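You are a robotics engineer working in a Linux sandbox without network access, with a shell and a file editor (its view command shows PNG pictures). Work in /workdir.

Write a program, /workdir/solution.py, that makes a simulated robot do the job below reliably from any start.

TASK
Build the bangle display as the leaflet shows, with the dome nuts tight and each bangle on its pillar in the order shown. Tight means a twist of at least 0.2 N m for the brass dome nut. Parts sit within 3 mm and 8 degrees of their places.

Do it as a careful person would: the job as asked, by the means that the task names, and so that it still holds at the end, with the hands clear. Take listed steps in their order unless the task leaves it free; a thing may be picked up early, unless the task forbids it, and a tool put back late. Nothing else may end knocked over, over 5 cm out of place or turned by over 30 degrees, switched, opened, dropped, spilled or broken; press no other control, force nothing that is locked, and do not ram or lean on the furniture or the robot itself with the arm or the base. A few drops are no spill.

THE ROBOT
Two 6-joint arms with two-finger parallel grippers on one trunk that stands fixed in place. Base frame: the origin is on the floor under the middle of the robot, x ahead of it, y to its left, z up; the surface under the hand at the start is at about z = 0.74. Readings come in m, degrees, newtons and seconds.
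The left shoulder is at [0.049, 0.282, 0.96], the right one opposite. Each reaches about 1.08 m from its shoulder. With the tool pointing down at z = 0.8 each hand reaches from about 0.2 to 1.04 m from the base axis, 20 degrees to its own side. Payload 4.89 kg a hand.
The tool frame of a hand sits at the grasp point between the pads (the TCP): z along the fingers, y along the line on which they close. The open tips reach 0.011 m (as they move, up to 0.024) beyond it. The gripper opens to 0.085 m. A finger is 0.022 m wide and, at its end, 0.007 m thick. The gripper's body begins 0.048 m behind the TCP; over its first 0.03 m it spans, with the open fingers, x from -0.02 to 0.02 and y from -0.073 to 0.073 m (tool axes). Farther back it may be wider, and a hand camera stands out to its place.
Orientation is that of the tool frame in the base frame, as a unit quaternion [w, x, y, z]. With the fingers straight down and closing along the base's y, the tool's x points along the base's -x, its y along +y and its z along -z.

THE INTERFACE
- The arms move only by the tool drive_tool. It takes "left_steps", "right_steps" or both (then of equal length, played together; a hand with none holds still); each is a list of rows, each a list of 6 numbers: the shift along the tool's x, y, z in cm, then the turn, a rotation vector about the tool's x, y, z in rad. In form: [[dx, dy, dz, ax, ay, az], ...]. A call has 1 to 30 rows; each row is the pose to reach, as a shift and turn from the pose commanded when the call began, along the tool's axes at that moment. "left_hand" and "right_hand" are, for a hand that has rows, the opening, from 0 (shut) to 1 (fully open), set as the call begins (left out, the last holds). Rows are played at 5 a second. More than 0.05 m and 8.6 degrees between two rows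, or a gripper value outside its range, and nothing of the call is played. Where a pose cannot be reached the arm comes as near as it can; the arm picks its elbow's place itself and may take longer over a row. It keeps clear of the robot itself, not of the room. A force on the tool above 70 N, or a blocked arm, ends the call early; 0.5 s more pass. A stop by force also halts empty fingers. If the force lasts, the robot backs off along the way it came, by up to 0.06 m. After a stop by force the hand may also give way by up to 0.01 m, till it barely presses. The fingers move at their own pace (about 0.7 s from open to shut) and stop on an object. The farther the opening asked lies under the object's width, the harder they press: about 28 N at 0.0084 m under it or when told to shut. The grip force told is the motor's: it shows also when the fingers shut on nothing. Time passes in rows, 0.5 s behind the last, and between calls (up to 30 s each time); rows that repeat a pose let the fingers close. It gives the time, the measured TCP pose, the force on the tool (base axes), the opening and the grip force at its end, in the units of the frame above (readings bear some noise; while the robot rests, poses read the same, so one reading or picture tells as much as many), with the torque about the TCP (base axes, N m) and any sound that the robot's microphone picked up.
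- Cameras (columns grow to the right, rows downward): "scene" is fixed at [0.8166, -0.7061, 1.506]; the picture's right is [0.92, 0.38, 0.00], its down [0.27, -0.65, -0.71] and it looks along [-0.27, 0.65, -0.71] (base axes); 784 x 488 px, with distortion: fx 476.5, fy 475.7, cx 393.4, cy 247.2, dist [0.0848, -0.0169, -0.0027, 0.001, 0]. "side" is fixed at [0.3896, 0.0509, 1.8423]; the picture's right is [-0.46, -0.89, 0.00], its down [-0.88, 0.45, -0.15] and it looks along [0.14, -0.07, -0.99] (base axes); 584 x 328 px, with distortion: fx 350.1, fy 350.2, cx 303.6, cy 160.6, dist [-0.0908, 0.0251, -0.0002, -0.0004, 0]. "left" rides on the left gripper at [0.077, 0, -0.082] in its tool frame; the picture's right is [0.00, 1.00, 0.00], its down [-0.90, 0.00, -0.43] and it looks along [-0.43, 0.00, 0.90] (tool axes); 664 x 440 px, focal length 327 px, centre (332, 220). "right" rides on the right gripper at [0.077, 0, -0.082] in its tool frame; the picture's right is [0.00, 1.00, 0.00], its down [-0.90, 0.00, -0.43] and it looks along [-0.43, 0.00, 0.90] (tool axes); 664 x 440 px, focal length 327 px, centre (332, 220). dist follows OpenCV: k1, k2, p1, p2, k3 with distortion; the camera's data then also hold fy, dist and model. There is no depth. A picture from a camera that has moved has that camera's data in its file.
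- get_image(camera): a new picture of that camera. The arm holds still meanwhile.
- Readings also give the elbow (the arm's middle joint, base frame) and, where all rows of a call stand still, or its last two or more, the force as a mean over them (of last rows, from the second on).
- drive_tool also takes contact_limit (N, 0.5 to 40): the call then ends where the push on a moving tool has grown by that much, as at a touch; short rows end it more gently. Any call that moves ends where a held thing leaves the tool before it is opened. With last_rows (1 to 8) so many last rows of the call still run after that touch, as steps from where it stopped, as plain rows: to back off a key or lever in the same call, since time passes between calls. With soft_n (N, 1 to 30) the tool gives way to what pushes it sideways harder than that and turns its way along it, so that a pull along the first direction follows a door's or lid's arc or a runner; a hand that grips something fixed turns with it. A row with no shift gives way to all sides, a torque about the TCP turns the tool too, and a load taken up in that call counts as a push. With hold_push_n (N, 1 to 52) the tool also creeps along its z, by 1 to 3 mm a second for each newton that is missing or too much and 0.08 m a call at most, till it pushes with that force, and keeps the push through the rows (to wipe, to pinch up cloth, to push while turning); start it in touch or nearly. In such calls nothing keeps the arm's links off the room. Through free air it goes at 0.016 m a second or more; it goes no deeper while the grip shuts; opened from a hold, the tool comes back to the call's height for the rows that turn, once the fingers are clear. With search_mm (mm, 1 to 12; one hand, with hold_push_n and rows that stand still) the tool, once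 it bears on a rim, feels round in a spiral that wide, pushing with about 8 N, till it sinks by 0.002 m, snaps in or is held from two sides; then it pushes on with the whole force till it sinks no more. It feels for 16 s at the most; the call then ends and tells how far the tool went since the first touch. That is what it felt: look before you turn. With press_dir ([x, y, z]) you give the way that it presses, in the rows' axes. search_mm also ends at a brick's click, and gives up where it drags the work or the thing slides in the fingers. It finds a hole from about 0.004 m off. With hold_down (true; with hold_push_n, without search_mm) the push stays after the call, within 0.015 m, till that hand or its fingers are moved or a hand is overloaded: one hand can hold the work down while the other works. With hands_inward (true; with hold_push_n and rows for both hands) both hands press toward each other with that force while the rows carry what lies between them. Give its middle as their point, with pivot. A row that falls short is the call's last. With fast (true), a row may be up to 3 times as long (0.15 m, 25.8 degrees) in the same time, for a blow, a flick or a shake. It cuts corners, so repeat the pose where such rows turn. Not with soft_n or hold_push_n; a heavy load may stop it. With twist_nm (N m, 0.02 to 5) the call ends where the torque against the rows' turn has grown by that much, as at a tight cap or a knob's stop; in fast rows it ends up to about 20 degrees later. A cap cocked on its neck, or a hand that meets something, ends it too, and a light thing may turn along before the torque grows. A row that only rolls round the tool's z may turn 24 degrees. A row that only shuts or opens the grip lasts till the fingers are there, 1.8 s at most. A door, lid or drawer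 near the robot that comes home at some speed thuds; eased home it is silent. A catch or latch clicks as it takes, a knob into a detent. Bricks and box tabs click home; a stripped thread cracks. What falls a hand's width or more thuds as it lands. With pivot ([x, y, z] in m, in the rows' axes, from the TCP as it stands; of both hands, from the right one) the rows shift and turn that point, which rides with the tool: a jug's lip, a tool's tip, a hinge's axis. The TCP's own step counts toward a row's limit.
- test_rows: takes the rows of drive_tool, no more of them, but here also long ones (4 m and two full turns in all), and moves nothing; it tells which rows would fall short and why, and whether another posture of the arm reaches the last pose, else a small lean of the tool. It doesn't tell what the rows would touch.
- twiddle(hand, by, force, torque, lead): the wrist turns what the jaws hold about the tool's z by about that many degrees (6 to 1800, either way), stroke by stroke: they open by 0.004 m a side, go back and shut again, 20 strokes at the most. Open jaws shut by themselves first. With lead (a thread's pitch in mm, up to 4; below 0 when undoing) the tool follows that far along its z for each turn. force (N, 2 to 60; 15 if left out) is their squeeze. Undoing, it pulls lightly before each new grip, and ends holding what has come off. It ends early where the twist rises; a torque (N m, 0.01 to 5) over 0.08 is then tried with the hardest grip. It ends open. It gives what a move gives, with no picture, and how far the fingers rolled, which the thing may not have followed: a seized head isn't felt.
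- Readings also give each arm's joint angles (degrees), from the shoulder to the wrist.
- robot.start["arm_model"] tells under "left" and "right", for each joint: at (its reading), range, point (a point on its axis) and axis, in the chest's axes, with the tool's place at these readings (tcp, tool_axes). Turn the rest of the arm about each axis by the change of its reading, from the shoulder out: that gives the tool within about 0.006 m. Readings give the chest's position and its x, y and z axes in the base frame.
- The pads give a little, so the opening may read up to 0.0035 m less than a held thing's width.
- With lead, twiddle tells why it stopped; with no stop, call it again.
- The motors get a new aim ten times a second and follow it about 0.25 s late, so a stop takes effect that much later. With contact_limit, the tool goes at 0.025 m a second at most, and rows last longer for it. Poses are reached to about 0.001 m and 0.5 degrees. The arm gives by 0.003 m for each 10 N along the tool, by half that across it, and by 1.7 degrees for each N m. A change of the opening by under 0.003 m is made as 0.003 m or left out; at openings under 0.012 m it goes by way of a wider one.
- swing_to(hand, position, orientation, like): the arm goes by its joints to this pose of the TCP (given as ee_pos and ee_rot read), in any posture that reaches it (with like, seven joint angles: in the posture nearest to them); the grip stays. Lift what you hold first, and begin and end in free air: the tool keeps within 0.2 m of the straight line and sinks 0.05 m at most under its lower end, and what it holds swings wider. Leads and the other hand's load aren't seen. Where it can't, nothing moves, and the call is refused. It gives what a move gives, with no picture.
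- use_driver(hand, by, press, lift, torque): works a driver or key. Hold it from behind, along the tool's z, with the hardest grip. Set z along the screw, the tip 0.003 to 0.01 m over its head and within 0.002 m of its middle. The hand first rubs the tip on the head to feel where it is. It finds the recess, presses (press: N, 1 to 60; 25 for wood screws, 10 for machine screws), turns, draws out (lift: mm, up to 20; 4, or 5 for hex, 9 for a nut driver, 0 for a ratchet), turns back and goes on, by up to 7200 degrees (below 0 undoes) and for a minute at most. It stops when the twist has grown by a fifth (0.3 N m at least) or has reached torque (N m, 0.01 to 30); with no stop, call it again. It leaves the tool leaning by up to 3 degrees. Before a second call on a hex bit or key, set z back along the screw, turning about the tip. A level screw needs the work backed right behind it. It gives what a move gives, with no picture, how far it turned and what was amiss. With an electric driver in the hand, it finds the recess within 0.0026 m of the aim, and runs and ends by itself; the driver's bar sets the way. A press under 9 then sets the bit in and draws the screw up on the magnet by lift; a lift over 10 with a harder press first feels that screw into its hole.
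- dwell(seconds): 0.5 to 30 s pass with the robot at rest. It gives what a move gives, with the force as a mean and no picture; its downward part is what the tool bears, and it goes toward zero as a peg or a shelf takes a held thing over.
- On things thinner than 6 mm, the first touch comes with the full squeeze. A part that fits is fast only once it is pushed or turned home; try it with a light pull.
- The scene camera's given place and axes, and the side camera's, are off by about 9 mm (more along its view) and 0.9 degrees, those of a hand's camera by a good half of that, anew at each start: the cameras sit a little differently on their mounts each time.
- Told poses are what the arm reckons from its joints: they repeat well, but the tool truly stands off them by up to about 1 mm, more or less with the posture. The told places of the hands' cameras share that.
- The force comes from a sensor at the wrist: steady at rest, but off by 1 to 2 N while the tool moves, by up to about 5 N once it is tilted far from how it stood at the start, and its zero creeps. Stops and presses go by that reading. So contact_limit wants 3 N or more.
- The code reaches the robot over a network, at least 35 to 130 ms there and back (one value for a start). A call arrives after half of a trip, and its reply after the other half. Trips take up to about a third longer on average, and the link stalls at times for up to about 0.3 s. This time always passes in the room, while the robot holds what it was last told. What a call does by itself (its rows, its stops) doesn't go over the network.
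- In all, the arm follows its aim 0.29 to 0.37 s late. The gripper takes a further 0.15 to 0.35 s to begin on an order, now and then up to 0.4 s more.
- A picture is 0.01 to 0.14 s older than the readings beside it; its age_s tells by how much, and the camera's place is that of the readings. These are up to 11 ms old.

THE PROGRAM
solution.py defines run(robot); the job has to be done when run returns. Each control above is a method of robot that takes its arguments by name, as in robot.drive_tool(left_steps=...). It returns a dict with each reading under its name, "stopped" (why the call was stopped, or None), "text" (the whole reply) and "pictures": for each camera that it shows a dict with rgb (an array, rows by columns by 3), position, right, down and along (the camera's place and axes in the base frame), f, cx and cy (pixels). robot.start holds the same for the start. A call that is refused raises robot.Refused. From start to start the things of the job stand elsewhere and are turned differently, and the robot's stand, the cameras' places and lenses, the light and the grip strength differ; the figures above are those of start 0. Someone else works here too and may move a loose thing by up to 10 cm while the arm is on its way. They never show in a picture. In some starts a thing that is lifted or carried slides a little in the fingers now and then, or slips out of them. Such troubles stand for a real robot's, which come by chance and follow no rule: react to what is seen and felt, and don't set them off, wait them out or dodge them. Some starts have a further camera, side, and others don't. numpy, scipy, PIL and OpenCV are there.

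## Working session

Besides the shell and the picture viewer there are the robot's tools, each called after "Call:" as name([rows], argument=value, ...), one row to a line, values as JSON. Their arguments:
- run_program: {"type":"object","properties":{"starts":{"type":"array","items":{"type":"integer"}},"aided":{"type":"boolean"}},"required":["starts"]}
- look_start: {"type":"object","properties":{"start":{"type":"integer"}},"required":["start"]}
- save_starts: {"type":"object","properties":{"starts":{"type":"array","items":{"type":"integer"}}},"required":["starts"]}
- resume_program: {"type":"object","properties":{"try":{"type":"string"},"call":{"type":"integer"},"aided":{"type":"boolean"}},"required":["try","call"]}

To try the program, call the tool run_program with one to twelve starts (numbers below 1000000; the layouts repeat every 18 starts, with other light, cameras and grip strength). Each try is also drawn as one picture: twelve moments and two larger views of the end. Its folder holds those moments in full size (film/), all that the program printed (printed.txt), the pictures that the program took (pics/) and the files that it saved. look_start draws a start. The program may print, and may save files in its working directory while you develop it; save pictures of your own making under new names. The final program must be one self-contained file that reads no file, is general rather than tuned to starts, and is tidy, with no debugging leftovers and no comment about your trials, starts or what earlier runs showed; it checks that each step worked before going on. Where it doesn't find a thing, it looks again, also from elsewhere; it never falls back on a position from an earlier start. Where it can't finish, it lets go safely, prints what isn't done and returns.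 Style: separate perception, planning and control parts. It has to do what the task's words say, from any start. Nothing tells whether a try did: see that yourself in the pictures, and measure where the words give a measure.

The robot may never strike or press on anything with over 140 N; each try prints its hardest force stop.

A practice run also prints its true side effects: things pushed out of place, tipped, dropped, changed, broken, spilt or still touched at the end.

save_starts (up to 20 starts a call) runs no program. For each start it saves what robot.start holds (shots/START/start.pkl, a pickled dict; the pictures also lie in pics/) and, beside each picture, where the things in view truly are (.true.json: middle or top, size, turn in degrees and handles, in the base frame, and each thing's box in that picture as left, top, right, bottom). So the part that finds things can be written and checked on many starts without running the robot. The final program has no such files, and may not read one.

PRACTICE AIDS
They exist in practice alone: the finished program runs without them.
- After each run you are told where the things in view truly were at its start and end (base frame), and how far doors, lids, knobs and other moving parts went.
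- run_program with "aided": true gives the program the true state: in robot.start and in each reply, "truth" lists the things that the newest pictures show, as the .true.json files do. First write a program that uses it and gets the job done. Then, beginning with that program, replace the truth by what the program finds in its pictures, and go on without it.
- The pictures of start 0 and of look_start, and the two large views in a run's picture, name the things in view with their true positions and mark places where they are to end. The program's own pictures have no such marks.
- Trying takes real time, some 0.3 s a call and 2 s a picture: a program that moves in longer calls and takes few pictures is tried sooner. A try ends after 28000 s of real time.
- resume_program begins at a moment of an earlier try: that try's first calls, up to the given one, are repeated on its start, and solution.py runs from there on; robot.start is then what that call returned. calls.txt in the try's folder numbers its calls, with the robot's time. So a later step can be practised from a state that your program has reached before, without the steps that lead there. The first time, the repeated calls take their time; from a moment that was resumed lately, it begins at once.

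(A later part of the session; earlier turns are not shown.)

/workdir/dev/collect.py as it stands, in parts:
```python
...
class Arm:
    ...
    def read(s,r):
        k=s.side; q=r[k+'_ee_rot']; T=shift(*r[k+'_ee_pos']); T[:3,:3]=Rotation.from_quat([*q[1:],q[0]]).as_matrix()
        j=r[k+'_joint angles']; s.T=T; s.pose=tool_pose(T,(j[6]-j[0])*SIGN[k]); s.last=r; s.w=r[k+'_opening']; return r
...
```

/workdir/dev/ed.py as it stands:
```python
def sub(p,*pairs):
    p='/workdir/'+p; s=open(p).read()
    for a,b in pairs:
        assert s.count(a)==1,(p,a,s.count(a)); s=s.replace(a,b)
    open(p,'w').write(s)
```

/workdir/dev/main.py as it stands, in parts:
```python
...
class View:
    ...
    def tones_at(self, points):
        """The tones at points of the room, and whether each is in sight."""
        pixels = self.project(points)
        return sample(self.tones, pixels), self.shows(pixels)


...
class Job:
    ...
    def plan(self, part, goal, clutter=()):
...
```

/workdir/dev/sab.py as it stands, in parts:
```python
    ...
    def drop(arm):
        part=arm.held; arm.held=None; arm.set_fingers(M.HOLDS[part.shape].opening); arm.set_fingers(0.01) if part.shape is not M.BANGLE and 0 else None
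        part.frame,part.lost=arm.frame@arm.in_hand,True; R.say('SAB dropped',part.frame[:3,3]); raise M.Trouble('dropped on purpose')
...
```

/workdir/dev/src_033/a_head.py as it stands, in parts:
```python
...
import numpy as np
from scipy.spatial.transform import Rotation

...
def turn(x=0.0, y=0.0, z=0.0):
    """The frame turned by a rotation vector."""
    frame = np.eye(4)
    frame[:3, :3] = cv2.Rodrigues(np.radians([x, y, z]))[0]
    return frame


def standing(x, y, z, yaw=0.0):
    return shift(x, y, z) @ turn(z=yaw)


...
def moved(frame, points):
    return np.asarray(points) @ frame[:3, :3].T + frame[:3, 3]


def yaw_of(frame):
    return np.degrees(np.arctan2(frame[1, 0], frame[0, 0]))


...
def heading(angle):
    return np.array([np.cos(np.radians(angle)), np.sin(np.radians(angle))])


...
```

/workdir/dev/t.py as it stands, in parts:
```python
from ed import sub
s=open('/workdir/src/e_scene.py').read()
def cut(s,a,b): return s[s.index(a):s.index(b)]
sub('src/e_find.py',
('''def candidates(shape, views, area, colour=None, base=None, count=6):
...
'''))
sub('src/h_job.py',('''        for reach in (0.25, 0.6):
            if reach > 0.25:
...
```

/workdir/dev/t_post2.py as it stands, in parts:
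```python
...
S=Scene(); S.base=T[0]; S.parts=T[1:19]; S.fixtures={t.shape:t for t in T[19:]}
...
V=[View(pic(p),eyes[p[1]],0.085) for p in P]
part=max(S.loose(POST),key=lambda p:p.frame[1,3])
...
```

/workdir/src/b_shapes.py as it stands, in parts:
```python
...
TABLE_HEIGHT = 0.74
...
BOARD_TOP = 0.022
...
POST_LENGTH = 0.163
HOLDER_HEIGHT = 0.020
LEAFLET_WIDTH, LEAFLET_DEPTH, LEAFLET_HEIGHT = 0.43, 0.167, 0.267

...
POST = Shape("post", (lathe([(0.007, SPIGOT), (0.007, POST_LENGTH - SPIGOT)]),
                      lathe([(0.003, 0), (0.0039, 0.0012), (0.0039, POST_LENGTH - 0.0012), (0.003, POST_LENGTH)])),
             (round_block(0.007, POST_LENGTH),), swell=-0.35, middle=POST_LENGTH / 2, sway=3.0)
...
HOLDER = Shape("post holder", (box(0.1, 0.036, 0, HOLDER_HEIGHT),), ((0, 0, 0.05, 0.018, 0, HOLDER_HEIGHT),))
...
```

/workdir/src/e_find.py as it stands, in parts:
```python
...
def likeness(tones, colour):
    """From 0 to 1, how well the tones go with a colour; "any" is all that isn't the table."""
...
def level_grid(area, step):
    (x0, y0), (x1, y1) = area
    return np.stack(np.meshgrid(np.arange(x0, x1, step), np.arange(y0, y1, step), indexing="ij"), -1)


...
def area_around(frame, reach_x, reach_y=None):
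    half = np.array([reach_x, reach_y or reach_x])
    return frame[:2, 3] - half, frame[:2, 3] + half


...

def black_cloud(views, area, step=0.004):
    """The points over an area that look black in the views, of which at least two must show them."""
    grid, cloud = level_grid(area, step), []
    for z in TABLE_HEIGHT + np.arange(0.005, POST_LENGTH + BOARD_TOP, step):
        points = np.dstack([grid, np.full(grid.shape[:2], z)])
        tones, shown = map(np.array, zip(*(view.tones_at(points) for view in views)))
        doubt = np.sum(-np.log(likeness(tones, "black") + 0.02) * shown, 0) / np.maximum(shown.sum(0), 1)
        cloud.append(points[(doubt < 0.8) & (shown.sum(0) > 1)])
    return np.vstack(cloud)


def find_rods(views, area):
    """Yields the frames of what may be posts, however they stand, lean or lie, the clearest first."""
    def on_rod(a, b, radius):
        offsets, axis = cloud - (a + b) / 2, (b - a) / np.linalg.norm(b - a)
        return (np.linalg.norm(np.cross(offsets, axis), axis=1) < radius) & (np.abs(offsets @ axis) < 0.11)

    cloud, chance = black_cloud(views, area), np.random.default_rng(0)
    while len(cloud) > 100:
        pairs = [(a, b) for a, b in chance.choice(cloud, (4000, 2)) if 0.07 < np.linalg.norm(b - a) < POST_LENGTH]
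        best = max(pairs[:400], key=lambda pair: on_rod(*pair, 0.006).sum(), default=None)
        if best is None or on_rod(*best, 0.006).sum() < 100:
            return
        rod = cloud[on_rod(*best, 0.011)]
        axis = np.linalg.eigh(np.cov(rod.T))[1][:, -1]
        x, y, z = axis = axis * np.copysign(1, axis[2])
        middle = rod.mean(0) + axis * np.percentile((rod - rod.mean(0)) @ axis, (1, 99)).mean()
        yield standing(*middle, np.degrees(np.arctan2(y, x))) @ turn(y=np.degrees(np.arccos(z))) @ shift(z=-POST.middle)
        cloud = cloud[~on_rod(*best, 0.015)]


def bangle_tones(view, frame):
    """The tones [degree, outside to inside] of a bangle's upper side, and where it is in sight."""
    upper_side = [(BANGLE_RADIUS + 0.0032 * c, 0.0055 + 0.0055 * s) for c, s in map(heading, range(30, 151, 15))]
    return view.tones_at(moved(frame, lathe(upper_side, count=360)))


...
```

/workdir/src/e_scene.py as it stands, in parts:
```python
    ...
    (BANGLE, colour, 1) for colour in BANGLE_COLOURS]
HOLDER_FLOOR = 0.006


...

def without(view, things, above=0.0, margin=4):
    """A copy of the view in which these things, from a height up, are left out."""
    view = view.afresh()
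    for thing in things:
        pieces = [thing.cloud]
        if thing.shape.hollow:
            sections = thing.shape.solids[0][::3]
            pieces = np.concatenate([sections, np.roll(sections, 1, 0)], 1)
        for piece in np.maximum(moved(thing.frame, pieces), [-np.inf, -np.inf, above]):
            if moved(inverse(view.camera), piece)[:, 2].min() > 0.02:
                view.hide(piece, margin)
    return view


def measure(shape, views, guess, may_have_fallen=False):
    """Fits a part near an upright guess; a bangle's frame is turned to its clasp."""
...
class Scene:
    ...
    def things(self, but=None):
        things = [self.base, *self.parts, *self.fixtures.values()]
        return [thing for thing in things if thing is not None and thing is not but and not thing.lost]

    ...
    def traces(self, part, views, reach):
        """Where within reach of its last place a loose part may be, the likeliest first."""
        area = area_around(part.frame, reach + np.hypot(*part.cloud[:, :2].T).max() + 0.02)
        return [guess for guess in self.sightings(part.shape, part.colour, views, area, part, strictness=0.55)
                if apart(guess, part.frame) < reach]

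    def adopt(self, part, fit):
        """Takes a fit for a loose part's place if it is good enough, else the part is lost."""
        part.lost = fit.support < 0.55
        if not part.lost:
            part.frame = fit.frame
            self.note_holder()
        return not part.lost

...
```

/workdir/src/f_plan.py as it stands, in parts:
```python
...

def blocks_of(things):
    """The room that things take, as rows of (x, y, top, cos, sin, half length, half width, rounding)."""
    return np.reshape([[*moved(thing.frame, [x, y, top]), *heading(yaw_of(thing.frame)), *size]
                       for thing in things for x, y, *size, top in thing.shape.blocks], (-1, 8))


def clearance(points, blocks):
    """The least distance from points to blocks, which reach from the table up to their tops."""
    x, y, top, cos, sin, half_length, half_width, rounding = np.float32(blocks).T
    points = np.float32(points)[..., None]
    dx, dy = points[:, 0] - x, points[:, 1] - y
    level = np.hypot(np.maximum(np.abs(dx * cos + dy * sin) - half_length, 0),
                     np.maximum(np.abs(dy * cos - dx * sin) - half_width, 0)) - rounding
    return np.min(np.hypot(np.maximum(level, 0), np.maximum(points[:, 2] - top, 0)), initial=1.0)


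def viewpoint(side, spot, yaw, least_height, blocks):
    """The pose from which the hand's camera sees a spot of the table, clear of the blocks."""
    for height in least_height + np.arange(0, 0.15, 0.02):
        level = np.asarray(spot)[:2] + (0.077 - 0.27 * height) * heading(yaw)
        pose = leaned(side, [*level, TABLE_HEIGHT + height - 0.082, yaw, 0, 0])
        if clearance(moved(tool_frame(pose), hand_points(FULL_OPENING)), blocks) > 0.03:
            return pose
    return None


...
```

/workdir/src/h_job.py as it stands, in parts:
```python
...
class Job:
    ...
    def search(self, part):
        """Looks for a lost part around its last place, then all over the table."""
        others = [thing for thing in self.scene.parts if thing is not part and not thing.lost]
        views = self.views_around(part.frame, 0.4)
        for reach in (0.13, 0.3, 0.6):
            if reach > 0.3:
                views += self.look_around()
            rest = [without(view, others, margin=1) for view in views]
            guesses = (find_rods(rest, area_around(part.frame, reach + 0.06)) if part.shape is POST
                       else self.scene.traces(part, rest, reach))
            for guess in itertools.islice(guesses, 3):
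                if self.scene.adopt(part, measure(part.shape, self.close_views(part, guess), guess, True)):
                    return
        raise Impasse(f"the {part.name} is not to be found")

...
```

```bash
cd /workdir/dev; cat t_post8.py t_post2.py; cat mk.sh; cat sab.py; cat wrap.py
```

```text
from t_post2 import *
import time
others=[t for t in S.parts if t is not part]
def show(F): return (moved(F,[0,0,0.0815])*1000).round(1),F[:3,2].round(2)
for ks,close,reach in (([0,1,2],3,0.19),([0,1,2],3,0.36),(range(21,29),29,0.66)):
    rest=[without(V[k],others,margin=1) for k in ks]; t=time.time()
    c=black_cloud(rest,area_around(part.frame,reach)); print('cloud',len(c),round(time.time()-t,1))
    for g in itertools.islice(find_rods(rest,area_around(part.frame,reach)),3):
        f=measure(POST,V[close:close+3],g,True); print('  ',*show(g),round(f.support,2),*show(f.frame))
    if reach<0.2:
        ims=[]
        for v in rest:
            im=drawm(v,[])
            for p in v.project(c): cv2.circle(im,(int(p[0]),int(p[1])),0,(0,0,255),-1)
            ims.append(im)
        montage(ims,3,'/tmp/v.png',0.8)
    print(time.time()-t)
from plain import *
T,EY=pickle.load(open('post104.pkl','rb'))
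sh={s.name:s for s in (BASE,PILLAR,NUT,BANGLE,POST,SIGN,HOLDER,LEAFLET,WALL)}
T=[Thing(sh[n],f,c,s) for n,f,c,s in T]
S=Scene(); S.base=T[0]; S.parts=T[1:19]; S.fixtures={t.shape:t for t in T[19:]}
eyes={}
for s,(m,d) in EY.items(): eyes[s]=Eye(); eyes[s].mount,eyes[s].datum=m,d
P=[p for p in pics('033_start104') if p[0]>563]
V=[View(pic(p),eyes[p[1]],0.085) for p in P]
part=max(S.loose(POST),key=lambda p:p.frame[1,3])
if __name__=='__main__':
    print([(p[0],p[1][0],round(p[2]['position'][2],2)) for p in P])
    print(part.frame[:3,3])
    others=[t for t in S.parts if t is not part]
    for dx in (0,-0.03):
      part.frame=shift(dx)@part.frame; part.lost=True
      for reach in (0.13,0.3):
        G=S.traces(part,[without(v,others,margin=1) for v in V[:3]],reach); print(reach,[g[:3,3] for g in G])
        G=S.traces(part,V[:3],reach); print(' unmasked',[g[:3,3] for g in G])
    ims=[]
    for k in (3,6):
        f=measure(POST,V[k:k+3],standing(0.774,-0.09,0.746),True); print(f.support,f.seen,f.frame[:3,3])
    montage([drawm(without(v,others,margin=1),[(POST,standing(0.774,-0.09,0.746))]) for v in V[:6]],3,'/tmp/v.png',0.8)
#!/bin/bash
# usage: mk.sh [past_run upto] : builds a development solution.py
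cd /workdir; cat src/?_*.py > solution.py
A=""; [ -n "$1" ] && A=",'/workdir/runs/$1/log.pkl',$2"
[ -n "$SAB" ] && A="$A,sabotage='$SAB'"
cat >> solution.py <<F


_run = run
def run(robot):
    import sys; sys.path.insert(0,'/workdir/dev'); import wrap
    class Names:
        def __getattr__(s,k):
            try: return globals()['_run' if k=='run' else k]
            except KeyError: raise AttributeError(k)
        def __setattr__(s,k,v): globals()[k]=v
    wrap.main(Names(),robot$A)
F
python3 -m pyflakes solution.py 2>/dev/null | head; python3 -c "import solution"
"""Development only: topples and drops parts, to practise the recovery."""
import numpy as np
def install(M,R,plan):
    count={}; todo={}
    add0,plan0,travel0,lower0=M.Job.add,M.Job.plan,M.Job.travel,M.Job.lower
    def add(j,shape,seat,colour=None):
        k=colour or shape.name; count[k]=count.get(k,0)+1
        todo['now']=list(plan.get((k,count[k]),[])); R.say('SAB',k,todo['now'])
        part=max(j.scene.loose(shape,colour),key=lambda p:p.frame[1,3])
        while todo['now'] and todo['now'][0][0]=='lay':
            way=todo['now'].pop(0)[1]
            if part.lost: j.search(part)
            def pl(jj,p,goal,clutter=()):
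                for w in range(way,way+360,30):
                    if M.is_upright(p.frame): q=M.replace(p,frame=M.shift(*p.frame[:3,3]+[0,0,0.003])@M.turn(*(0.01*np.r_[M.heading(w),0])))
                    else: q=M.replace(p,frame=p.frame@M.shift(z=shape.middle)@M.turn(y=180)@M.shift(z=-shape.middle))
                    T=M.TIPPINGS; M.TIPPINGS=[t for t in T if t[1]-t[2]>=75]
                    g=M.plan_righting(q,jj.scene.things(but=part),clutter,{s:a.pose for s,a in jj.arms.items()}); M.TIPPINGS=T
                    if g: g.in_hand=M.inverse(M.tool_frame(g.pick))@p.frame; return g
            M.Job.plan=pl
            try: g=j.take(part,None); j.set_down(j.arms[g.side],g.place)
            finally: M.Job.plan=plan0
        return add0(j,shape,seat,colour)
    def drop(arm):
        part=arm.held; arm.held=None; arm.set_fingers(M.HOLDS[part.shape].opening); arm.set_fingers(0.01) if part.shape is not M.BANGLE and 0 else None
        part.frame,part.lost=arm.frame@arm.in_hand,True; R.say('SAB dropped',part.frame[:3,3]); raise M.Trouble('dropped on purpose')
    def travel(j,arm,goal,opening=None):
        if arm.held and todo.get('now') and todo['now'][0][0]=='drop':
            _,h,lean=todo['now'].pop(0); arm.go(M.raised(arm.aim,h)); arm.go(arm.aim+[0,0,0,0,*lean]); drop(arm)
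        return travel0(j,arm,goal,opening)
    def lower(j,arm,seat):
        if todo.get('now') and todo['now'][0][0]=='over':
            _,d=todo['now'].pop(0); j.line_up(arm,seat); arm.go(arm.aim+[*d,0,0,0]); drop(arm)
        return lower0(j,arm,seat)
    M.Job.add,M.Job.travel,M.Job.lower=add,travel,lower
PLANS={
 'b':{('pillar',2):[('drop',0.09,(0,25))],
      ('dome nut',1):[('lay',100)],('dome nut',2):[('drop',0.06,(15,10))],('dome nut',3):[('over',(0.035,0.02,-0.03))],
      ('black',1):[('drop',0.1,(0,0))],('brown',1):[('over',(0,0,0.002))],('silver',1):[('drop',0.03,(10,0))],('purple',1):[('over',(0.002,0,0.01))],
      ('header sign',1):[('drop',0.03,(0,0))]},
 'a':{('pillar',1):[('lay',30)],('pillar',2):[('drop',0.03,(0,0))],('pillar',3):[('lay',200)],
      ('dome nut',1):[('lay',100)],('dome nut',2):[('lay',-60),('lay',0)],('dome nut',3):[('drop',0.03,(0,0))],
      ('black',1):[('drop',0.1,(0,0))],('brown',1):[('over',(0,0,0.002))],('silver',1):[('drop',0.03,(10,0))],('purple',1):[('over',(0.002,0,0.01))],
      ('header sign',1):[('drop',0.03,(0,0))]},
}
"""Development wrapper: records all replies, traces the job, and can replay a recorded try."""
import pickle,sys,time,traceback,functools,os
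import numpy as np, cv2
np.set_printoptions(precision=2,suppress=True,linewidth=200)
class Done(BaseException): pass
def pack(r):
    r=dict(r); r['pictures']={k:dict(c,rgb=cv2.imencode('.png',np.asarray(c['rgb']))[1]) for k,c in r.get('pictures',{}).items() if k in('left','right')}; return r
def unpack(r):
    r=dict(r); r['pictures']={k:dict(c,rgb=cv2.imdecode(c['rgb'],1)) for k,c in r['pictures'].items()}; return r
def read_log(path):
    L=[]
    with open(path,'rb') as f:
        while True:
            try: L.append(pickle.load(f))
            except (EOFError,pickle.UnpicklingError): return L
class Proxy:
    def __init__(s,robot=None,past=None,upto=None,out=None,trace=None):
        s.r=robot; s.past=past or []; s.upto=len(s.past)-1 if upto is None else upto; s.n=0; s.t=0; s.truth={}; s.f=out and open(out,'wb'); s.trace=trace
        s.Refused=robot.Refused if robot else type('Refused',(Exception,),{})
        s.start=unpack(s.past[0][2]) if past else robot.start
        s.keep('start',{},s.start)
    def keep(s,name,kw,r):
        if s.f: pickle.dump((name,kw,pack(r)),s.f); s.f.flush()
        s.t=r.get('time',s.t); s.last=r
        if r.get('truth'): s.truth=r['truth']
    def __getattr__(s,name):
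        def call(**kw):
            s.n+=1
            if s.n<=s.upto:
                assert s.past[s.n][0]==name,(s.n,name,s.past[s.n][0]); r=unpack(s.past[s.n][2])
            elif s.r is None: raise Done
            else: r=getattr(s.r,name)(**kw)
            s.keep(name,kw,r)
            odd=[f'{k}={v}' for k,v in r.items() if not k.startswith(('stopped','text','time','chest','truth','pictures','left_','right_','left j','right j','taken'))]
            if (r.get('stopped') and 'asked' not in r['stopped']) or odd: s.say('!!',r.get('stopped'),odd)
            return r
        return call
    def say(s,*a): print(f'{s.n:4d} {s.t:6.1f}',*a,file=s.trace,flush=True)
def pz(p): return np.round(np.r_[p[:3]*1000,p[3:]],1)
def instrument(M,R):
    def fr(F): return np.round(np.r_[F[:3,3]*1000,M.yaw_of(F)],1)
    def after(obj,name,fn,before=None):
        if not hasattr(obj,name): return
        f=getattr(obj,name)
        @functools.wraps(f)
        def g(*a,**k):
            if before: before(*a,**k)
            r=f(*a,**k); fn(r,*a,**k); return r
        setattr(obj,name,g)
    no=lambda *a,**k:None
    quiet=[0]
    def q(d): quiet[0]+=d
    after(M.Scene,'take_stock',lambda r,*a:(q(-1),R.say('stock',r,len(a[0].parts))),lambda *a:q(1))
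    after(M.Job,'mount',no,lambda j,p,seat:R.say('=== mount',p.name,fr(seat)))
    after(M.Job,'free_hands',no,lambda j:R.say('!! free',sys.exc_info()[1]))
    after(M.Job,'tighten',no,lambda j,n:R.say('=== tighten',fr(n.seat)))
    after(M.Job,'search',lambda r,j,p,*a:R.say('found',fr(p.frame)),lambda j,p,*a:R.say('!! search',p.name,fr(p.frame)))
    after(M.Job,'plan',lambda g,*a,**k:R.say('plan',g.side,pz(g.pick),pz(g.place),round(g.cost,1),'clutter',len(a[3]) if len(a)>3 else '') if g else R.say('no plan'))
    after(M,'calibrate',lambda f,*a:R.say('cal',round(f.support,2),f.values*[1000,1000,1000,1,1,1,1000,1000,1],'datum',round(a[0].datum[2,3]*1000,1)))
    after(M,'candidates',lambda c,sh,*a,**k:quiet[0] or R.say('cand',sh.name,[fr(F)[:3].tolist() for F in c[:3]]))
    def said(f,sh,v,g,*a,**k): quiet[0] or R.say('  fit',sh.name,'sup %.2f/%d'%(f.support,f.seen),'d',np.round((f.frame-g)[:3,3]*1000,1),fr(f.frame))
    after(M,'refine_standing',said)
    after(M,'seek_standing',lambda *a,**k:(q(-1),said(*a,**k)),lambda *a,**k:q(1))
    after(M.Scene,'is_seated',lambda r,s,p,*a:R.say('  SEAT',p.name,r))
    after(M,'measure',lambda f,sh,v,g,*a:(q(-1),quiet[0] or R.say('  measure',sh.name,len(v),'sup %.2f/%d'%(f.support,f.seen),fr(f.frame),'axis',f.frame[:3,2])),lambda *a:q(1))
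    after(M,'fit_in_hand',lambda f,sh,v,e,g:R.say('  inhand','sup %.2f/%d'%(f.support,f.seen),np.round(np.r_[(M.moved(f.frame,g)-M.moved(e,g))*1000,np.degrees(M.Rotation.from_matrix((f.frame@M.inverse(e))[:3,:3]).as_rotvec()[1])],1),'z %.1f'%((v.tool@f.frame)[2,3]*1000)))
    after(M,'clasp_turn',lambda t,*a:quiet[0] or R.say('  clasp',t))
    after(M.Arm,'creep',lambda t,a,p,*b,**k:R.say('  creep',t,pz(a.pose-p)[:3],'z',pz(a.pose)[2],'F',a.force))
    after(M.Arm,'centre',lambda t,a,p,q:R.say('  centre',(M.moved(a.frame,p)-q)*1000))
    after(M.Arm,'set_fingers',lambda t,a,w:R.say('  fingers',round(w*1000,1),round(a.opening*1000,1),'F',a.force))
    after(M.Arm,'roll',lambda t,a,p,*b,**k:R.say('  roll',t,pz(a.pose),'F',a.force,'Tz',a.twist))
    after(M.Arm,'rest',lambda t,a,*b:R.say('  rest F',a.force,'Tz',a.twist))
    after(M.Job,'steady_base',lambda t,j,a,n:R.say('steady',a.side,pz(a.pose),a.force))
    after(M.Job,'final_twist',lambda t,*a:R.say('twist',t))
def main(M,robot,past=None,upto=None,sabotage=None):
    t0=time.process_time()
    R=Proxy(robot,past and read_log(past),upto,'log.pkl',open('trace.txt','w')); instrument(M,R)
    if sabotage:
        import sab; sab.install(M,R,sab.PLANS[sabotage])
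    try: M.run(R)
    except Exception: traceback.print_exc(limit=-3,file=sys.stdout); traceback.print_exc(file=R.trace)
    print('calls',R.n,'t',R.t,'cpu',round(time.process_time()-t0))
def replay(M,run,upto=None,trace=None):
    R=Proxy(None,read_log(run+'/log.pkl'),upto,None,trace or sys.stdout); instrument(M,R)
    try: M.run(R)
    except Done: pass
    return R
```

```bash
cd /workdir/dev; cat ed.py; cat > /tmp/e.py <<'E'
import os,sys; sys.path.insert(0,'/workdir/dev'); import ed; os.chdir('/workdir')
ed.sub('src/a_head.py',("from scipy.spatial.transform import Rotation","from scipy.ndimage import uniform_filter\nfrom scipy.spatial.transform import Rotation"))
s=open('src/e_find.py').read()
a=s.index('def black_cloud'); b=s.index('def bangle_tones')
s=s[:a]+'''def black_cloud(views, area, step=0.004):
    """The points of thin things over an area that look black in all of at least two views."""
    grid, heights = level_grid(area, step), TABLE_HEIGHT + np.arange(0.005, POST_LENGTH + BOARD_TOP, step)
    points = np.float32([np.dstack([grid, np.full(grid.shape[:2], z)]) for z in heights])
    doubt, sights = np.zeros((2,) + points.shape[:3], np.float32)
    for view in views:
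        tones, shown = view.tones_at(points)
        doubt -= shown * np.log(likeness(tones, "black") + 0.02)
        sights += shown
    black = np.float32(doubt <= 0.8 * sights)
    return points[(black > 0) & (sights > 1) & (uniform_filter(black, 11) < 0.3)]


def find_rods(cloud):
    """Yields the frames of posts that would fit a cloud, standing, leaning or lying, the best first."""
    def on_rod(a, b, radius):
        offsets, axis = cloud - (a + b) / 2, (b - a) / np.linalg.norm(b - a)
        return (np.linalg.norm(np.cross(offsets, axis), axis=1) < radius) & (np.abs(offsets @ axis) < 0.11)

    chance = np.random.default_rng(0)
    while len(cloud) > 100:
        pairs = [(a, b) for a, b in chance.choice(cloud, (4000, 2)) if 0.07 < np.linalg.norm(b - a) < POST_LENGTH]
        best = max(pairs[:400], key=lambda pair: on_rod(*pair, 0.006).sum(), default=None)
        if best is None or on_rod(*best, 0.006).sum() < 100:
            return
        rod = cloud[on_rod(*best, 0.011)]
        axis = np.linalg.eigh(np.cov(rod.T))[1][:, -1]
        x, y, z = axis = axis * np.copysign(1, axis[2])
        foot = rod.mean(0) + axis * (np.percentile((rod - rod.mean(0)) @ axis, (1, 99)).mean() - POST.middle)
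        if z > 0.7:
            foot += axis * (TABLE_HEIGHT + HOLDER_FLOOR - foot[2]) / z
        yield standing(*foot, np.degrees(np.arctan2(y, x))) @ turn(y=np.degrees(np.arccos(z)))
        cloud = cloud[~on_rod(*best, 0.015)]


'''+s[b:]
open('src/e_find.py','w').write(s)
ed.sub('src/b_shapes.py',("HOLDER_HEIGHT = 0.020\n","HOLDER_HEIGHT, HOLDER_FLOOR = 0.020, 0.006\n"))
ed.sub('src/e_scene.py',("HOLDER_FLOOR = 0.006\n",""),
('''def without(view''','''def blocks_of(things):
    """The room that things take, as rows of (x, y, top, cos, sin, half length, half width, rounding)."""
    return np.reshape([[*moved(thing.frame, [x, y, top]), *heading(yaw_of(thing.frame)), *size]
                       for thing in things for x, y, *size, top in thing.shape.blocks], (-1, 8))


def gaps(points, blocks):
    """How far each point lies from the nearest block; blocks reach from the table up to their tops."""
    x, y, top, cos, sin, half_length, half_width, rounding = np.float32(blocks).T
    points = np.float32(points)[..., None]
    dx, dy = points[:, 0] - x, points[:, 1] - y
    level = np.hypot(np.maximum(np.abs(dx * cos + dy * sin) - half_length, 0),
                     np.maximum(np.abs(dy * cos - dx * sin) - half_width, 0)) - rounding
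    return np.min(np.hypot(np.maximum(level, 0), np.maximum(points[:, 2] - top, 0)), 1, initial=1.0)


def without(view'''),
('''    def adopt(self''','''    def rods(self, post, views, reach):
        """Like traces, for a post that may lean or lie as well as stand."""
        cloud = black_cloud(views, area_around(post.frame, reach + 0.06))
        known = blocks_of([thing for thing in self.things(but=post) if thing.shape is not HOLDER])
        return list(itertools.islice(find_rods(cloud[gaps(cloud, known) > 0.005]), 3))

    def adopt(self'''))
s=open('src/f_plan.py').read()
a=s.index('def blocks_of'); b=s.index('def viewpoint')
s=s[:a]+'''def clearance(points, blocks):
    return gaps(points, blocks).min()


'''+s[b:]
open('src/f_plan.py','w').write(s)
ed.sub('src/h_job.py',('''            guesses = (find_rods(rest, area_around(part.frame, reach + 0.06)) if part.shape is POST
                       else self.scene.traces(part, rest, reach))
            for guess in itertools.islice(guesses, 3):
''','''            for guess in (self.scene.rods if part.shape is POST else self.scene.traces)(part, rest, reach)[:3]:
'''))
E
python3 /tmp/e.py; cat > t_post8.py <<'E'
from t_post2 import *
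import time
others=[t for t in S.parts if t is not part]
def show(F): return (moved(F,[0,0,0.0815])*1000).round(1),F[:3,2].round(2)
for ks,close,reach in (([0,1,2],3,0.13),([0,1,2],3,0.3),(range(21,29),29,0.6)):
    rest=[without(V[k],others,margin=1) for k in ks]; t=time.time()
    for g in S.rods(part,rest,reach):
        f=measure(POST,V[close:close+3],g,True); print('  ',*show(g),round(f.support,2),*show(f.frame))
    print(reach,time.time()-t)
E
cat data.py | head -20; python3 t_post8.py
```

```text
def sub(p,*pairs):
    p='/workdir/'+p; s=open(p).read()
    for a,b in pairs:
        assert s.count(a)==1,(p,a,s.count(a)); s=s.replace(a,b)
    open(p,'w').write(s)
import glob,pickle,sys,os
sys.path.insert(0,'/workdir/dev')
from montage import montage
src=''.join(open(f).read() for f in sorted(glob.glob('/workdir/src/?_*.py')))
open('/workdir/dev/main.py','w').write(src)
from main import *
np.set_printoptions(precision=3,suppress=True,linewidth=170)
RUNS=sorted(glob.glob('/workdir/runs/01[23]_start*'),key=lambda s:int(s.split('start')[1]))
def load(run):
    L=pickle.load(open(run+'/log.pkl','rb')); eyes={'left':Eye(),'right':Eye()}; V=[]; T={}; touch={}
    for e in L:
        if 'touch' in e: touch[e['side']]=e['touch'][2]+0.0003*max(e['F'][2],0)-fingertip(0)-BOARD_TOP; continue
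        e['pic']['rgb']=cv2.imdecode(e['pic']['rgb'],1)
        v=View(e['pic'],eyes[e['side']],e['w']); v.side=e['side']; v.rgb=e['pic']['rgb']; V.append(v)
        for t in e['truth']: T[(t['name'],tuple(t['centre']))]=t
    return V,list(T.values()),touch
def name(r): return r.split('start')[1]
def loadc(run):
    L=pickle.load(open(run+'/log.pkl','rb')); C=pickle.load(open('/workdir/dev/cal.pkl','rb')); eyes={'left':Eye(),'right':Eye()}; V=[]; T={}
    for s in eyes: eyes[s].mount=C[name(run),s][0]
   [772.4 -80.  826.9] [-0.03  0.11  0.99] 0.77 [772.2 -80.9 827.9] [-0.03  0.12  0.99]
0.13 0.2553269863128662
   [772.2 -80.3 826.9] [-0.03  0.12  0.99] 0.75 [772.2 -80.9 828. ] [-0.03  0.12  0.99]
   [725.5 -42.5 753.1] [0.   1.   0.03] 0.7 [722.6 -37.7 741.8] [0. 1. 0.]
   [488.  -96.9 814.4] [ 0.54 -0.01  0.84] 0.0 [488.  -96.9 814.4] [ 0.54 -0.01  0.84]
0.3 0.6929678916931152
   [ 684.3 -631.9  851. ] [-0.39  0.72  0.58] 0.0 [ 684.3 -631.9  851. ] [-0.39  0.72  0.58]
   [773.  -88.8 827.5] [ 0.01 -0.02  1.  ] 0.68 [774.5 -90.6 828.5] [ 0. -0.  1.]
   [ 444.6 -346.5  750.4] [-0.01  1.    0.  ] 0.0 [ 444.6 -346.5  750.4] [-0.01  1.    0.  ]
0.6 2.5798230171203613
```

```bash
cd /workdir/dev; python3 - <<'E'
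import ed
ed.sub('dev/sab.py',("        return travel0(j,arm,goal,opening)","""        if arm.held and todo.get('now') and todo['now'][0][0]=='way':
            _,share=todo['now'].pop(0); g=arm.aim+share*(goal-arm.aim); g[2]=goal[2]; travel0(j,arm,g); drop(arm)
        return travel0(j,arm,goal,opening)"""),
("    count={}; todo={}","    count={}; todo={}\n    if isinstance(plan,list): plan=plan[int(round(R.start['left_ee_pos'][0]*1e4))%len(plan)]"),
("PLANS={\n","PLANS={\n 'c':[{('post',1):[('drop',0.0,(0,0))],('post',2):[('way',0.5)]},{('post',1):[('way',0.5)]},{('post',2):[('way',0.35)]},{('post',1):[('way',0.7)]}],\n"))
E
cd /workdir; SAB=c dev/mk.sh; awk 'length>120{print FILENAME": "FNR}' src/*.py
```

```text
(no output)
```

Call:
run_program(starts=[100,101,103,105,106,108], aided=true)

```text
start 100: the program ran to its end; ended at 1387 s after 615 calls; force stops 0; side effects: none; picture: runs/035_start100/film.png
truly, at the start (base frame, m): oak display base middle [0.764, 0.038, 0.789], turned -91.0 degrees; cream velvet pillar middle [0.581, -0.188, 0.771], turned 115.0 degrees; cream velvet pillar middle [0.641, -0.063, 0.771], turned 114.0 degrees; cream velvet pillar middle [0.587, -0.297, 0.771], turned 127.0 degrees; black display bangle middle [1.02, 0.319, 0.745], turned 72.0 degrees; tan display bangle middle [0.952, -0.246, 0.745], turned -92.0 degrees; red display bangle middle [0.639, 0.292, 0.745], turned -168.0 degrees; brown studded display bangle middle [0.781, -0.182, 0.745], turned 99.0 degrees; pink glitter display bangle middle [0.9, 0.268, 0.745], turned -150.0 degrees; silver glitter display bangle middle [0.74, 0.254, 0.745], turned 6.0 degrees; blue display bangle middle [0.63, 0.125, 0.745], turned 93.0 degrees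; green display bangle middle [0.747, 0.36, 0.745], turned -107.0 degrees; purple display bangle middle [0.729, -0.312, 0.745], turned 80.0 degrees; black sign post middle [0.884, -0.081, 0.827], turned -100.0 degrees; black sign post middle [0.875, -0.134, 0.827], turned -100.0 degrees; header sign middle [0.893, 0.062, 0.765], turned -81.0 degrees
truly, at the end (base frame, m): oak display base middle [0.763, 0.039, 0.789], turned -91.0 degrees; cream velvet pillar middle [0.746, 0.04, 0.793], turned 114.0 degrees; cream velvet pillar middle [0.748, 0.138, 0.793], turned 113.0 degrees; cream velvet pillar middle [0.744, -0.061, 0.793], turned 127.0 degrees; black display bangle middle [0.748, 0.139, 0.767], turned 155.0 degrees; tan display bangle middle [0.748, 0.136, 0.778], turned -178.0 degrees; red display bangle middle [0.748, 0.139, 0.789], turned -157.0 degrees; brown studded display bangle middle [0.747, 0.04, 0.767], turned 156.0 degrees; pink glitter display bangle middle [0.747, 0.038, 0.778], turned -180.0 degrees; silver glitter display bangle middle [0.747, 0.04, 0.789], turned -155.0 degrees; blue display bangle middle [0.746, -0.061, 0.767], turned 153.0 degrees; green display bangle middle [0.745, -0.061, 0.778], turned 177.0 degrees; purple display bangle middle [0.745, -0.059, 0.789], turned -155.0 degrees; black sign post middle [0.81, 0.064, 0.769], turned 66.0 degrees; black sign post middle [0.875, -0.134, 0.827], turned -100.0 degrees; header sign middle [0.893, 0.062, 0.765], turned -81.0 degrees
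Trying again: dropped on purpose.
Trying again: there is no way to take the post to its place.
Trying again: there is no way to take the post to its place.
Stopped: the post is not to be found. Not done: set the left post, set the right post, set the header sign.
calls 615 t 1386.7 cpu 44

start 101: the program ran to its end; ended at 1604 s after 777 calls; force stops 0; side effects: none; picture: runs/035_start101/film.png
truly, at the start (base frame, m): oak display base middle [0.576, 0.064, 0.789], turned -89.0 degrees; cream velvet pillar middle [0.418, -0.126, 0.771], turned 82.0 degrees; cream velvet pillar middle [0.574, -0.194, 0.771], turned 36.0 degrees; cream velvet pillar middle [0.694, -0.172, 0.771], turned -15.0 degrees; black display bangle middle [0.744, 0.42, 0.745], turned -17.0 degrees; tan display bangle middle [0.793, -0.164, 0.745], turned 14.0 degrees; red display bangle middle [0.448, 0.329, 0.745], turned 76.0 degrees; brown studded display bangle middle [0.44, -0.297, 0.745], turned 98.0 degrees; pink glitter display bangle middle [0.71, 0.304, 0.745], turned -75.0 degrees; silver glitter display bangle middle [0.614, 0.458, 0.745], turned -5.0 degrees; blue display bangle middle [0.6, 0.332, 0.745], turned -149.0 degrees; green display bangle middle [0.513, 0.442, 0.745], turned 137.0 degrees; purple display bangle middle [0.577, -0.31, 0.745], turned -142.0 degrees; black sign post middle [0.687, 0.014, 0.827], turned -72.0 degrees; black sign post middle [0.704, -0.037, 0.827], turned -72.0 degrees; header sign middle [0.709, 0.154, 0.765], turned -71.0 degrees
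truly, at the end (base frame, m): oak display base middle [0.575, 0.064, 0.789], turned -88.0 degrees; cream velvet pillar middle [0.557, 0.164, 0.793], turned 120.0 degrees; cream velvet pillar middle [0.562, -0.036, 0.793], turned 37.0 degrees; cream velvet pillar middle [0.559, 0.064, 0.793], turned -13.0 degrees; black display bangle middle [0.556, 0.163, 0.767], turned 158.0 degrees; tan display bangle middle [0.557, 0.164, 0.778], turned -179.0 degrees; red display bangle middle [0.557, 0.163, 0.789], turned -153.0 degrees; brown studded display bangle middle [0.561, 0.064, 0.767], turned 156.0 degrees; pink glitter display bangle middle [0.561, 0.063, 0.778], turned -178.0 degrees; silver glitter display bangle middle [0.559, 0.063, 0.789], turned -155.0 degrees; blue display bangle middle [0.562, -0.037, 0.767], turned 157.0 degrees; green display bangle middle [0.562, -0.036, 0.778], turned -180.0 degrees; purple display bangle middle [0.563, -0.036, 0.789], turned -154.0 degrees; black sign post middle [0.62, 0.116, 0.829], turned -64.0 degrees; black sign post middle [0.623, 0.015, 0.829], turned 104.0 degrees; header sign middle [0.622, 0.065, 0.922], turned -88.0 degrees
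Trying again: the pillar is not between the fingers.
Trying again: the pillar is not where it was.
Trying again: dropped on purpose.
Trying again: dropped on purpose.
Trying again: the post is not where it was.
calls 777 t 1604.2 cpu 69

start 103: the program ran to its end; ended at 1481 s after 707 calls; force stops 0; side effects: none; picture: runs/035_start103/film.png
truly, at the start (base frame, m): oak display base middle [0.586, 0.033, 0.789], turned -88.0 degrees; cream velvet pillar middle [0.726, -0.392, 0.771], turned -171.0 degrees; cream velvet pillar middle [0.447, -0.059, 0.771], turned -6.0 degrees; cream velvet pillar middle [0.714, 0.105, 0.771], turned 75.0 degrees; black display bangle middle [0.824, 0.368, 0.745], turned 178.0 degrees; tan display bangle middle [0.886, -0.254, 0.745], turned 34.0 degrees; red display bangle middle [0.443, 0.164, 0.745], turned 133.0 degrees; brown studded display bangle middle [0.522, -0.232, 0.745], turned 67.0 degrees; pink glitter display bangle middle [0.712, 0.267, 0.745], turned -44.0 degrees; silver glitter display bangle middle [0.588, 0.362, 0.745], turned -9.0 degrees; blue display bangle middle [0.602, 0.26, 0.745], turned -118.0 degrees; green display bangle middle [0.472, 0.3, 0.745], turned 98.0 degrees; purple display bangle middle [0.679, -0.243, 0.745], turned -13.0 degrees; black sign post middle [0.739, -0.08, 0.827], turned -88.0 degrees; black sign post middle [0.741, -0.134, 0.827], turned -88.0 degrees; header sign middle [0.806, 0.189, 0.765], turned -93.0 degrees
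truly, at the end (base frame, m): oak display base middle [0.584, 0.033, 0.789], turned -88.0 degrees; cream velvet pillar middle [0.57, -0.067, 0.793], turned -173.0 degrees; cream velvet pillar middle [0.567, 0.033, 0.793], turned -8.0 degrees; cream velvet pillar middle [0.564, 0.133, 0.793], turned 76.0 degrees; black display bangle middle [0.565, 0.132, 0.767], turned 159.0 degrees; tan display bangle middle [0.563, 0.133, 0.778], turned -180.0 degrees; red display bangle middle [0.565, 0.134, 0.789], turned -153.0 degrees; brown studded display bangle middle [0.566, 0.034, 0.767], turned 160.0 degrees; pink glitter display bangle middle [0.568, 0.033, 0.778], turned -178.0 degrees; silver glitter display bangle middle [0.569, 0.033, 0.789], turned -155.0 degrees; blue display bangle middle [0.571, -0.066, 0.767], turned 155.0 degrees; green display bangle middle [0.571, -0.066, 0.778], turned -178.0 degrees; purple display bangle middle [0.57, -0.067, 0.789], turned -154.0 degrees; black sign post middle [0.628, 0.085, 0.829], turned -33.0 degrees; black sign post middle [0.631, -0.015, 0.829], turned -24.0 degrees; header sign middle [0.63, 0.035, 0.922], turned -88.0 degrees
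Trying again: the dome nut slipped out of the fingers.
Trying again: the dome nut had toppled.
Trying again: the dome nut had toppled.
Trying again: dropped on purpose.
Trying again: dropped on purpose.
calls 707 t 1480.9 cpu 44

start 105: the program ran to its end; ended at 1340 s after 616 calls; force stops 0; side effects: none; picture: runs/035_start105/film.png
truly, at the start (base frame, m): oak display base middle [0.626, -0.017, 0.789], turned -88.0 degrees; cream velvet pillar middle [0.533, -0.253, 0.771], turned 75.0 degrees; cream velvet pillar middle [0.667, -0.269, 0.771], turned -106.0 degrees; cream velvet pillar middle [0.514, -0.075, 0.771], turned 79.0 degrees; black display bangle middle [0.749, 0.344, 0.745], turned 2.0 degrees; tan display bangle middle [0.795, -0.285, 0.745], turned 69.0 degrees; red display bangle middle [0.485, 0.114, 0.745], turned -81.0 degrees; brown studded display bangle middle [0.462, -0.35, 0.745], turned -73.0 degrees; pink glitter display bangle middle [0.755, 0.155, 0.745], turned -88.0 degrees; silver glitter display bangle middle [0.632, 0.319, 0.745], turned 106.0 degrees; blue display bangle middle [0.658, 0.219, 0.745], turned -94.0 degrees; green display bangle middle [0.496, 0.309, 0.745], turned 26.0 degrees; purple display bangle middle [0.596, -0.393, 0.745], turned 113.0 degrees; black sign post middle [0.763, -0.131, 0.827], turned -68.0 degrees; black sign post middle [0.783, -0.181, 0.827], turned -68.0 degrees; header sign middle [0.777, 0.008, 0.765], turned -94.0 degrees
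truly, at the end (base frame, m): oak display base middle [0.625, -0.017, 0.789], turned -88.0 degrees; cream velvet pillar middle [0.609, -0.017, 0.793], turned 77.0 degrees; cream velvet pillar middle [0.613, -0.117, 0.793], turned -103.0 degrees; cream velvet pillar middle [0.604, 0.081, 0.793], turned 80.0 degrees; black display bangle middle [0.605, 0.082, 0.767], turned 156.0 degrees; tan display bangle middle [0.606, 0.082, 0.778], turned -176.0 degrees; red display bangle middle [0.606, 0.081, 0.789], turned -153.0 degrees; brown studded display bangle middle [0.608, -0.019, 0.767], turned 154.0 degrees; pink glitter display bangle middle [0.608, -0.018, 0.778], turned 180.0 degrees; silver glitter display bangle middle [0.609, -0.018, 0.789], turned -153.0 degrees; blue display bangle middle [0.611, -0.118, 0.767], turned 154.0 degrees; green display bangle middle [0.613, -0.117, 0.778], turned -176.0 degrees; purple display bangle middle [0.613, -0.116, 0.789], turned -153.0 degrees; black sign post middle [0.669, 0.035, 0.829], turned -74.0 degrees; black sign post middle [0.673, -0.065, 0.829], turned -141.0 degrees; header sign middle [0.672, -0.015, 0.922], turned -88.0 degrees
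Trying again: dropped on purpose.
calls 616 t 1339.7 cpu 47

start 106: the program ran to its end; ended at 1515 s after 650 calls; force stops 0; side effects: none; picture: runs/035_start106/film.png
truly, at the start (base frame, m): oak display base middle [0.696, -0.127, 0.789], turned -93.0 degrees; cream velvet pillar middle [0.555, -0.193, 0.771], turned -25.0 degrees; cream velvet pillar middle [0.771, -0.331, 0.771], turned -3.0 degrees; cream velvet pillar middle [0.565, -0.316, 0.771], turned 53.0 degrees; black display bangle middle [0.992, 0.18, 0.745], turned 136.0 degrees; tan display bangle middle [0.878, -0.379, 0.745], turned 1.0 degrees; red display bangle middle [0.552, 0.169, 0.745], turned 30.0 degrees; brown studded display bangle middle [0.561, -0.456, 0.745], turned -123.0 degrees; pink glitter display bangle middle [0.811, 0.162, 0.745], turned -20.0 degrees; silver glitter display bangle middle [0.795, 0.269, 0.745], turned -71.0 degrees; blue display bangle middle [0.697, 0.121, 0.745], turned -5.0 degrees; green display bangle middle [0.664, 0.311, 0.745], turned -35.0 degrees; purple display bangle middle [0.776, -0.429, 0.745], turned 149.0 degrees; black sign post middle [0.87, -0.163, 0.827], turned -104.0 degrees; black sign post middle [0.857, -0.215, 0.827], turned -104.0 degrees; header sign middle [0.862, -0.042, 0.765], turned 63.0 degrees
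truly, at the end (base frame, m): oak display base middle [0.696, -0.126, 0.789], turned -93.0 degrees; cream velvet pillar middle [0.685, -0.025, 0.793], turned -27.0 degrees; cream velvet pillar middle [0.675, -0.225, 0.793], turned -6.0 degrees; cream velvet pillar middle [0.68, -0.126, 0.793], turned 50.0 degrees; black display bangle middle [0.685, -0.026, 0.767], turned 149.0 degrees; tan display bangle middle [0.686, -0.027, 0.778], turned 177.0 degrees; red display bangle middle [0.684, -0.026, 0.789], turned -158.0 degrees; brown studded display bangle middle [0.681, -0.127, 0.767], turned 153.0 degrees; pink glitter display bangle middle [0.68, -0.126, 0.778], turned 175.0 degrees; silver glitter display bangle middle [0.68, -0.126, 0.789], turned -157.0 degrees; blue display bangle middle [0.675, -0.225, 0.767], turned 154.0 degrees; green display bangle middle [0.674, -0.226, 0.778], turned 178.0 degrees; purple display bangle middle [0.675, -0.224, 0.789], turned -158.0 degrees; black sign post middle [0.76, -0.221, 0.747], turned -3.0 degrees; black sign post middle [0.86, -0.215, 0.827], turned -101.0 degrees; header sign middle [0.862, -0.042, 0.765], turned 63.0 degrees
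Trying again: dropped on purpose.
Trying again: there is no way to take the post to its place.
Trying again: there is no way to take the post to its place.
Trying again: there is no way to take the post to its place.
Trying again: there is no way to take the post to its place.
Trying again: there is no way to take the post to its place.
Trying again: there is no way to take the post to its place.
Trying again: there is no way to take the post to its place.
Trying again: there is no way to take the post to its place.
Trying again: there is no way to take the post to its place.
Trying again: there is no way to take the post to its place.
Stopped: there is no way to take the post to its place. Not done: set the left post, set the right post, set the header sign.
calls 650 t 1514.7 cpu 43

start 108: the program ran to its end; ended at 1646 s after 757 calls; force stops 0; side effects: none; picture: runs/035_start108/film.png
truly, at the start (base frame, m): oak display base middle [0.62, 0.019, 0.789], turned -93.0 degrees; cream velvet pillar middle [0.485, -0.192, 0.771], turned -142.0 degrees; cream velvet pillar middle [0.592, -0.232, 0.771], turned -173.0 degrees; cream velvet pillar middle [0.826, -0.171, 0.771], turned -76.0 degrees; black display bangle middle [0.718, 0.373, 0.745], turned -136.0 degrees; tan display bangle middle [0.71, -0.265, 0.745], turned -170.0 degrees; red display bangle middle [0.426, 0.157, 0.745], turned -115.0 degrees; brown studded display bangle middle [0.529, -0.335, 0.745], turned -123.0 degrees; pink glitter display bangle middle [0.755, 0.26, 0.745], turned -108.0 degrees; silver glitter display bangle middle [0.578, 0.382, 0.745], turned 6.0 degrees; blue display bangle middle [0.576, 0.261, 0.745], turned -149.0 degrees; green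 display bangle middle [0.444, 0.397, 0.745], turned 158.0 degrees; purple display bangle middle [0.636, -0.37, 0.745], turned -75.0 degrees; black sign post middle [0.752, -0.109, 0.827], turned -108.0 degrees; black sign post middle [0.735, -0.16, 0.827], turned -108.0 degrees; header sign middle [0.777, 0.073, 0.765], turned 131.0 degrees
truly, at the end (base frame, m): oak display base middle [0.619, 0.019, 0.789], turned -93.0 degrees; cream velvet pillar middle [0.603, 0.019, 0.793], turned -146.0 degrees; cream velvet pillar middle [0.598, -0.08, 0.793], turned -177.0 degrees; cream velvet pillar middle [0.608, 0.119, 0.793], turned -80.0 degrees; black display bangle middle [0.609, 0.119, 0.767], turned 150.0 degrees; tan display bangle middle [0.609, 0.119, 0.778], turned 178.0 degrees; red display bangle middle [0.608, 0.118, 0.789], turned -159.0 degrees; brown studded display bangle middle [0.604, 0.019, 0.767], turned 153.0 degrees; pink glitter display bangle middle [0.603, 0.018, 0.778], turned 177.0 degrees; silver glitter display bangle middle [0.603, 0.02, 0.789], turned -156.0 degrees; blue display bangle middle [0.597, -0.081, 0.767], turned 153.0 degrees; green display bangle middle [0.598, -0.082, 0.778], turned 175.0 degrees; purple display bangle middle [0.599, -0.082, 0.789], turned -158.0 degrees; black sign post middle [0.668, 0.066, 0.829], turned -100.0 degrees; black sign post middle [0.69, -0.189, 0.747], turned 173.0 degrees; header sign middle [0.777, 0.073, 0.765], turned 131.0 degrees
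Trying again: the red bangle is not seen on its seat.
Trying again: dropped on purpose.
Trying again: there is no way to take the post to its place.
Trying again: dropped on purpose.
Trying again: the fingers did not close well on the post.
Trying again: the fingers did not close well on the post.
Trying again: the fingers did not close well on the post.
Trying again: the post is not between the fingers.
Trying again: the fingers did not close well on the post.
Trying again: the fingers did not close well on the post.
Trying again: the post is not between the fingers.
Trying again: the post is not between the fingers.
Trying again: the post is not between the fingers.
Trying again: the post is not between the fingers.
Stopped: the post is not between the fingers. Not done: set the right post, set the header sign.
calls 757 t 1645.6 cpu 55
```

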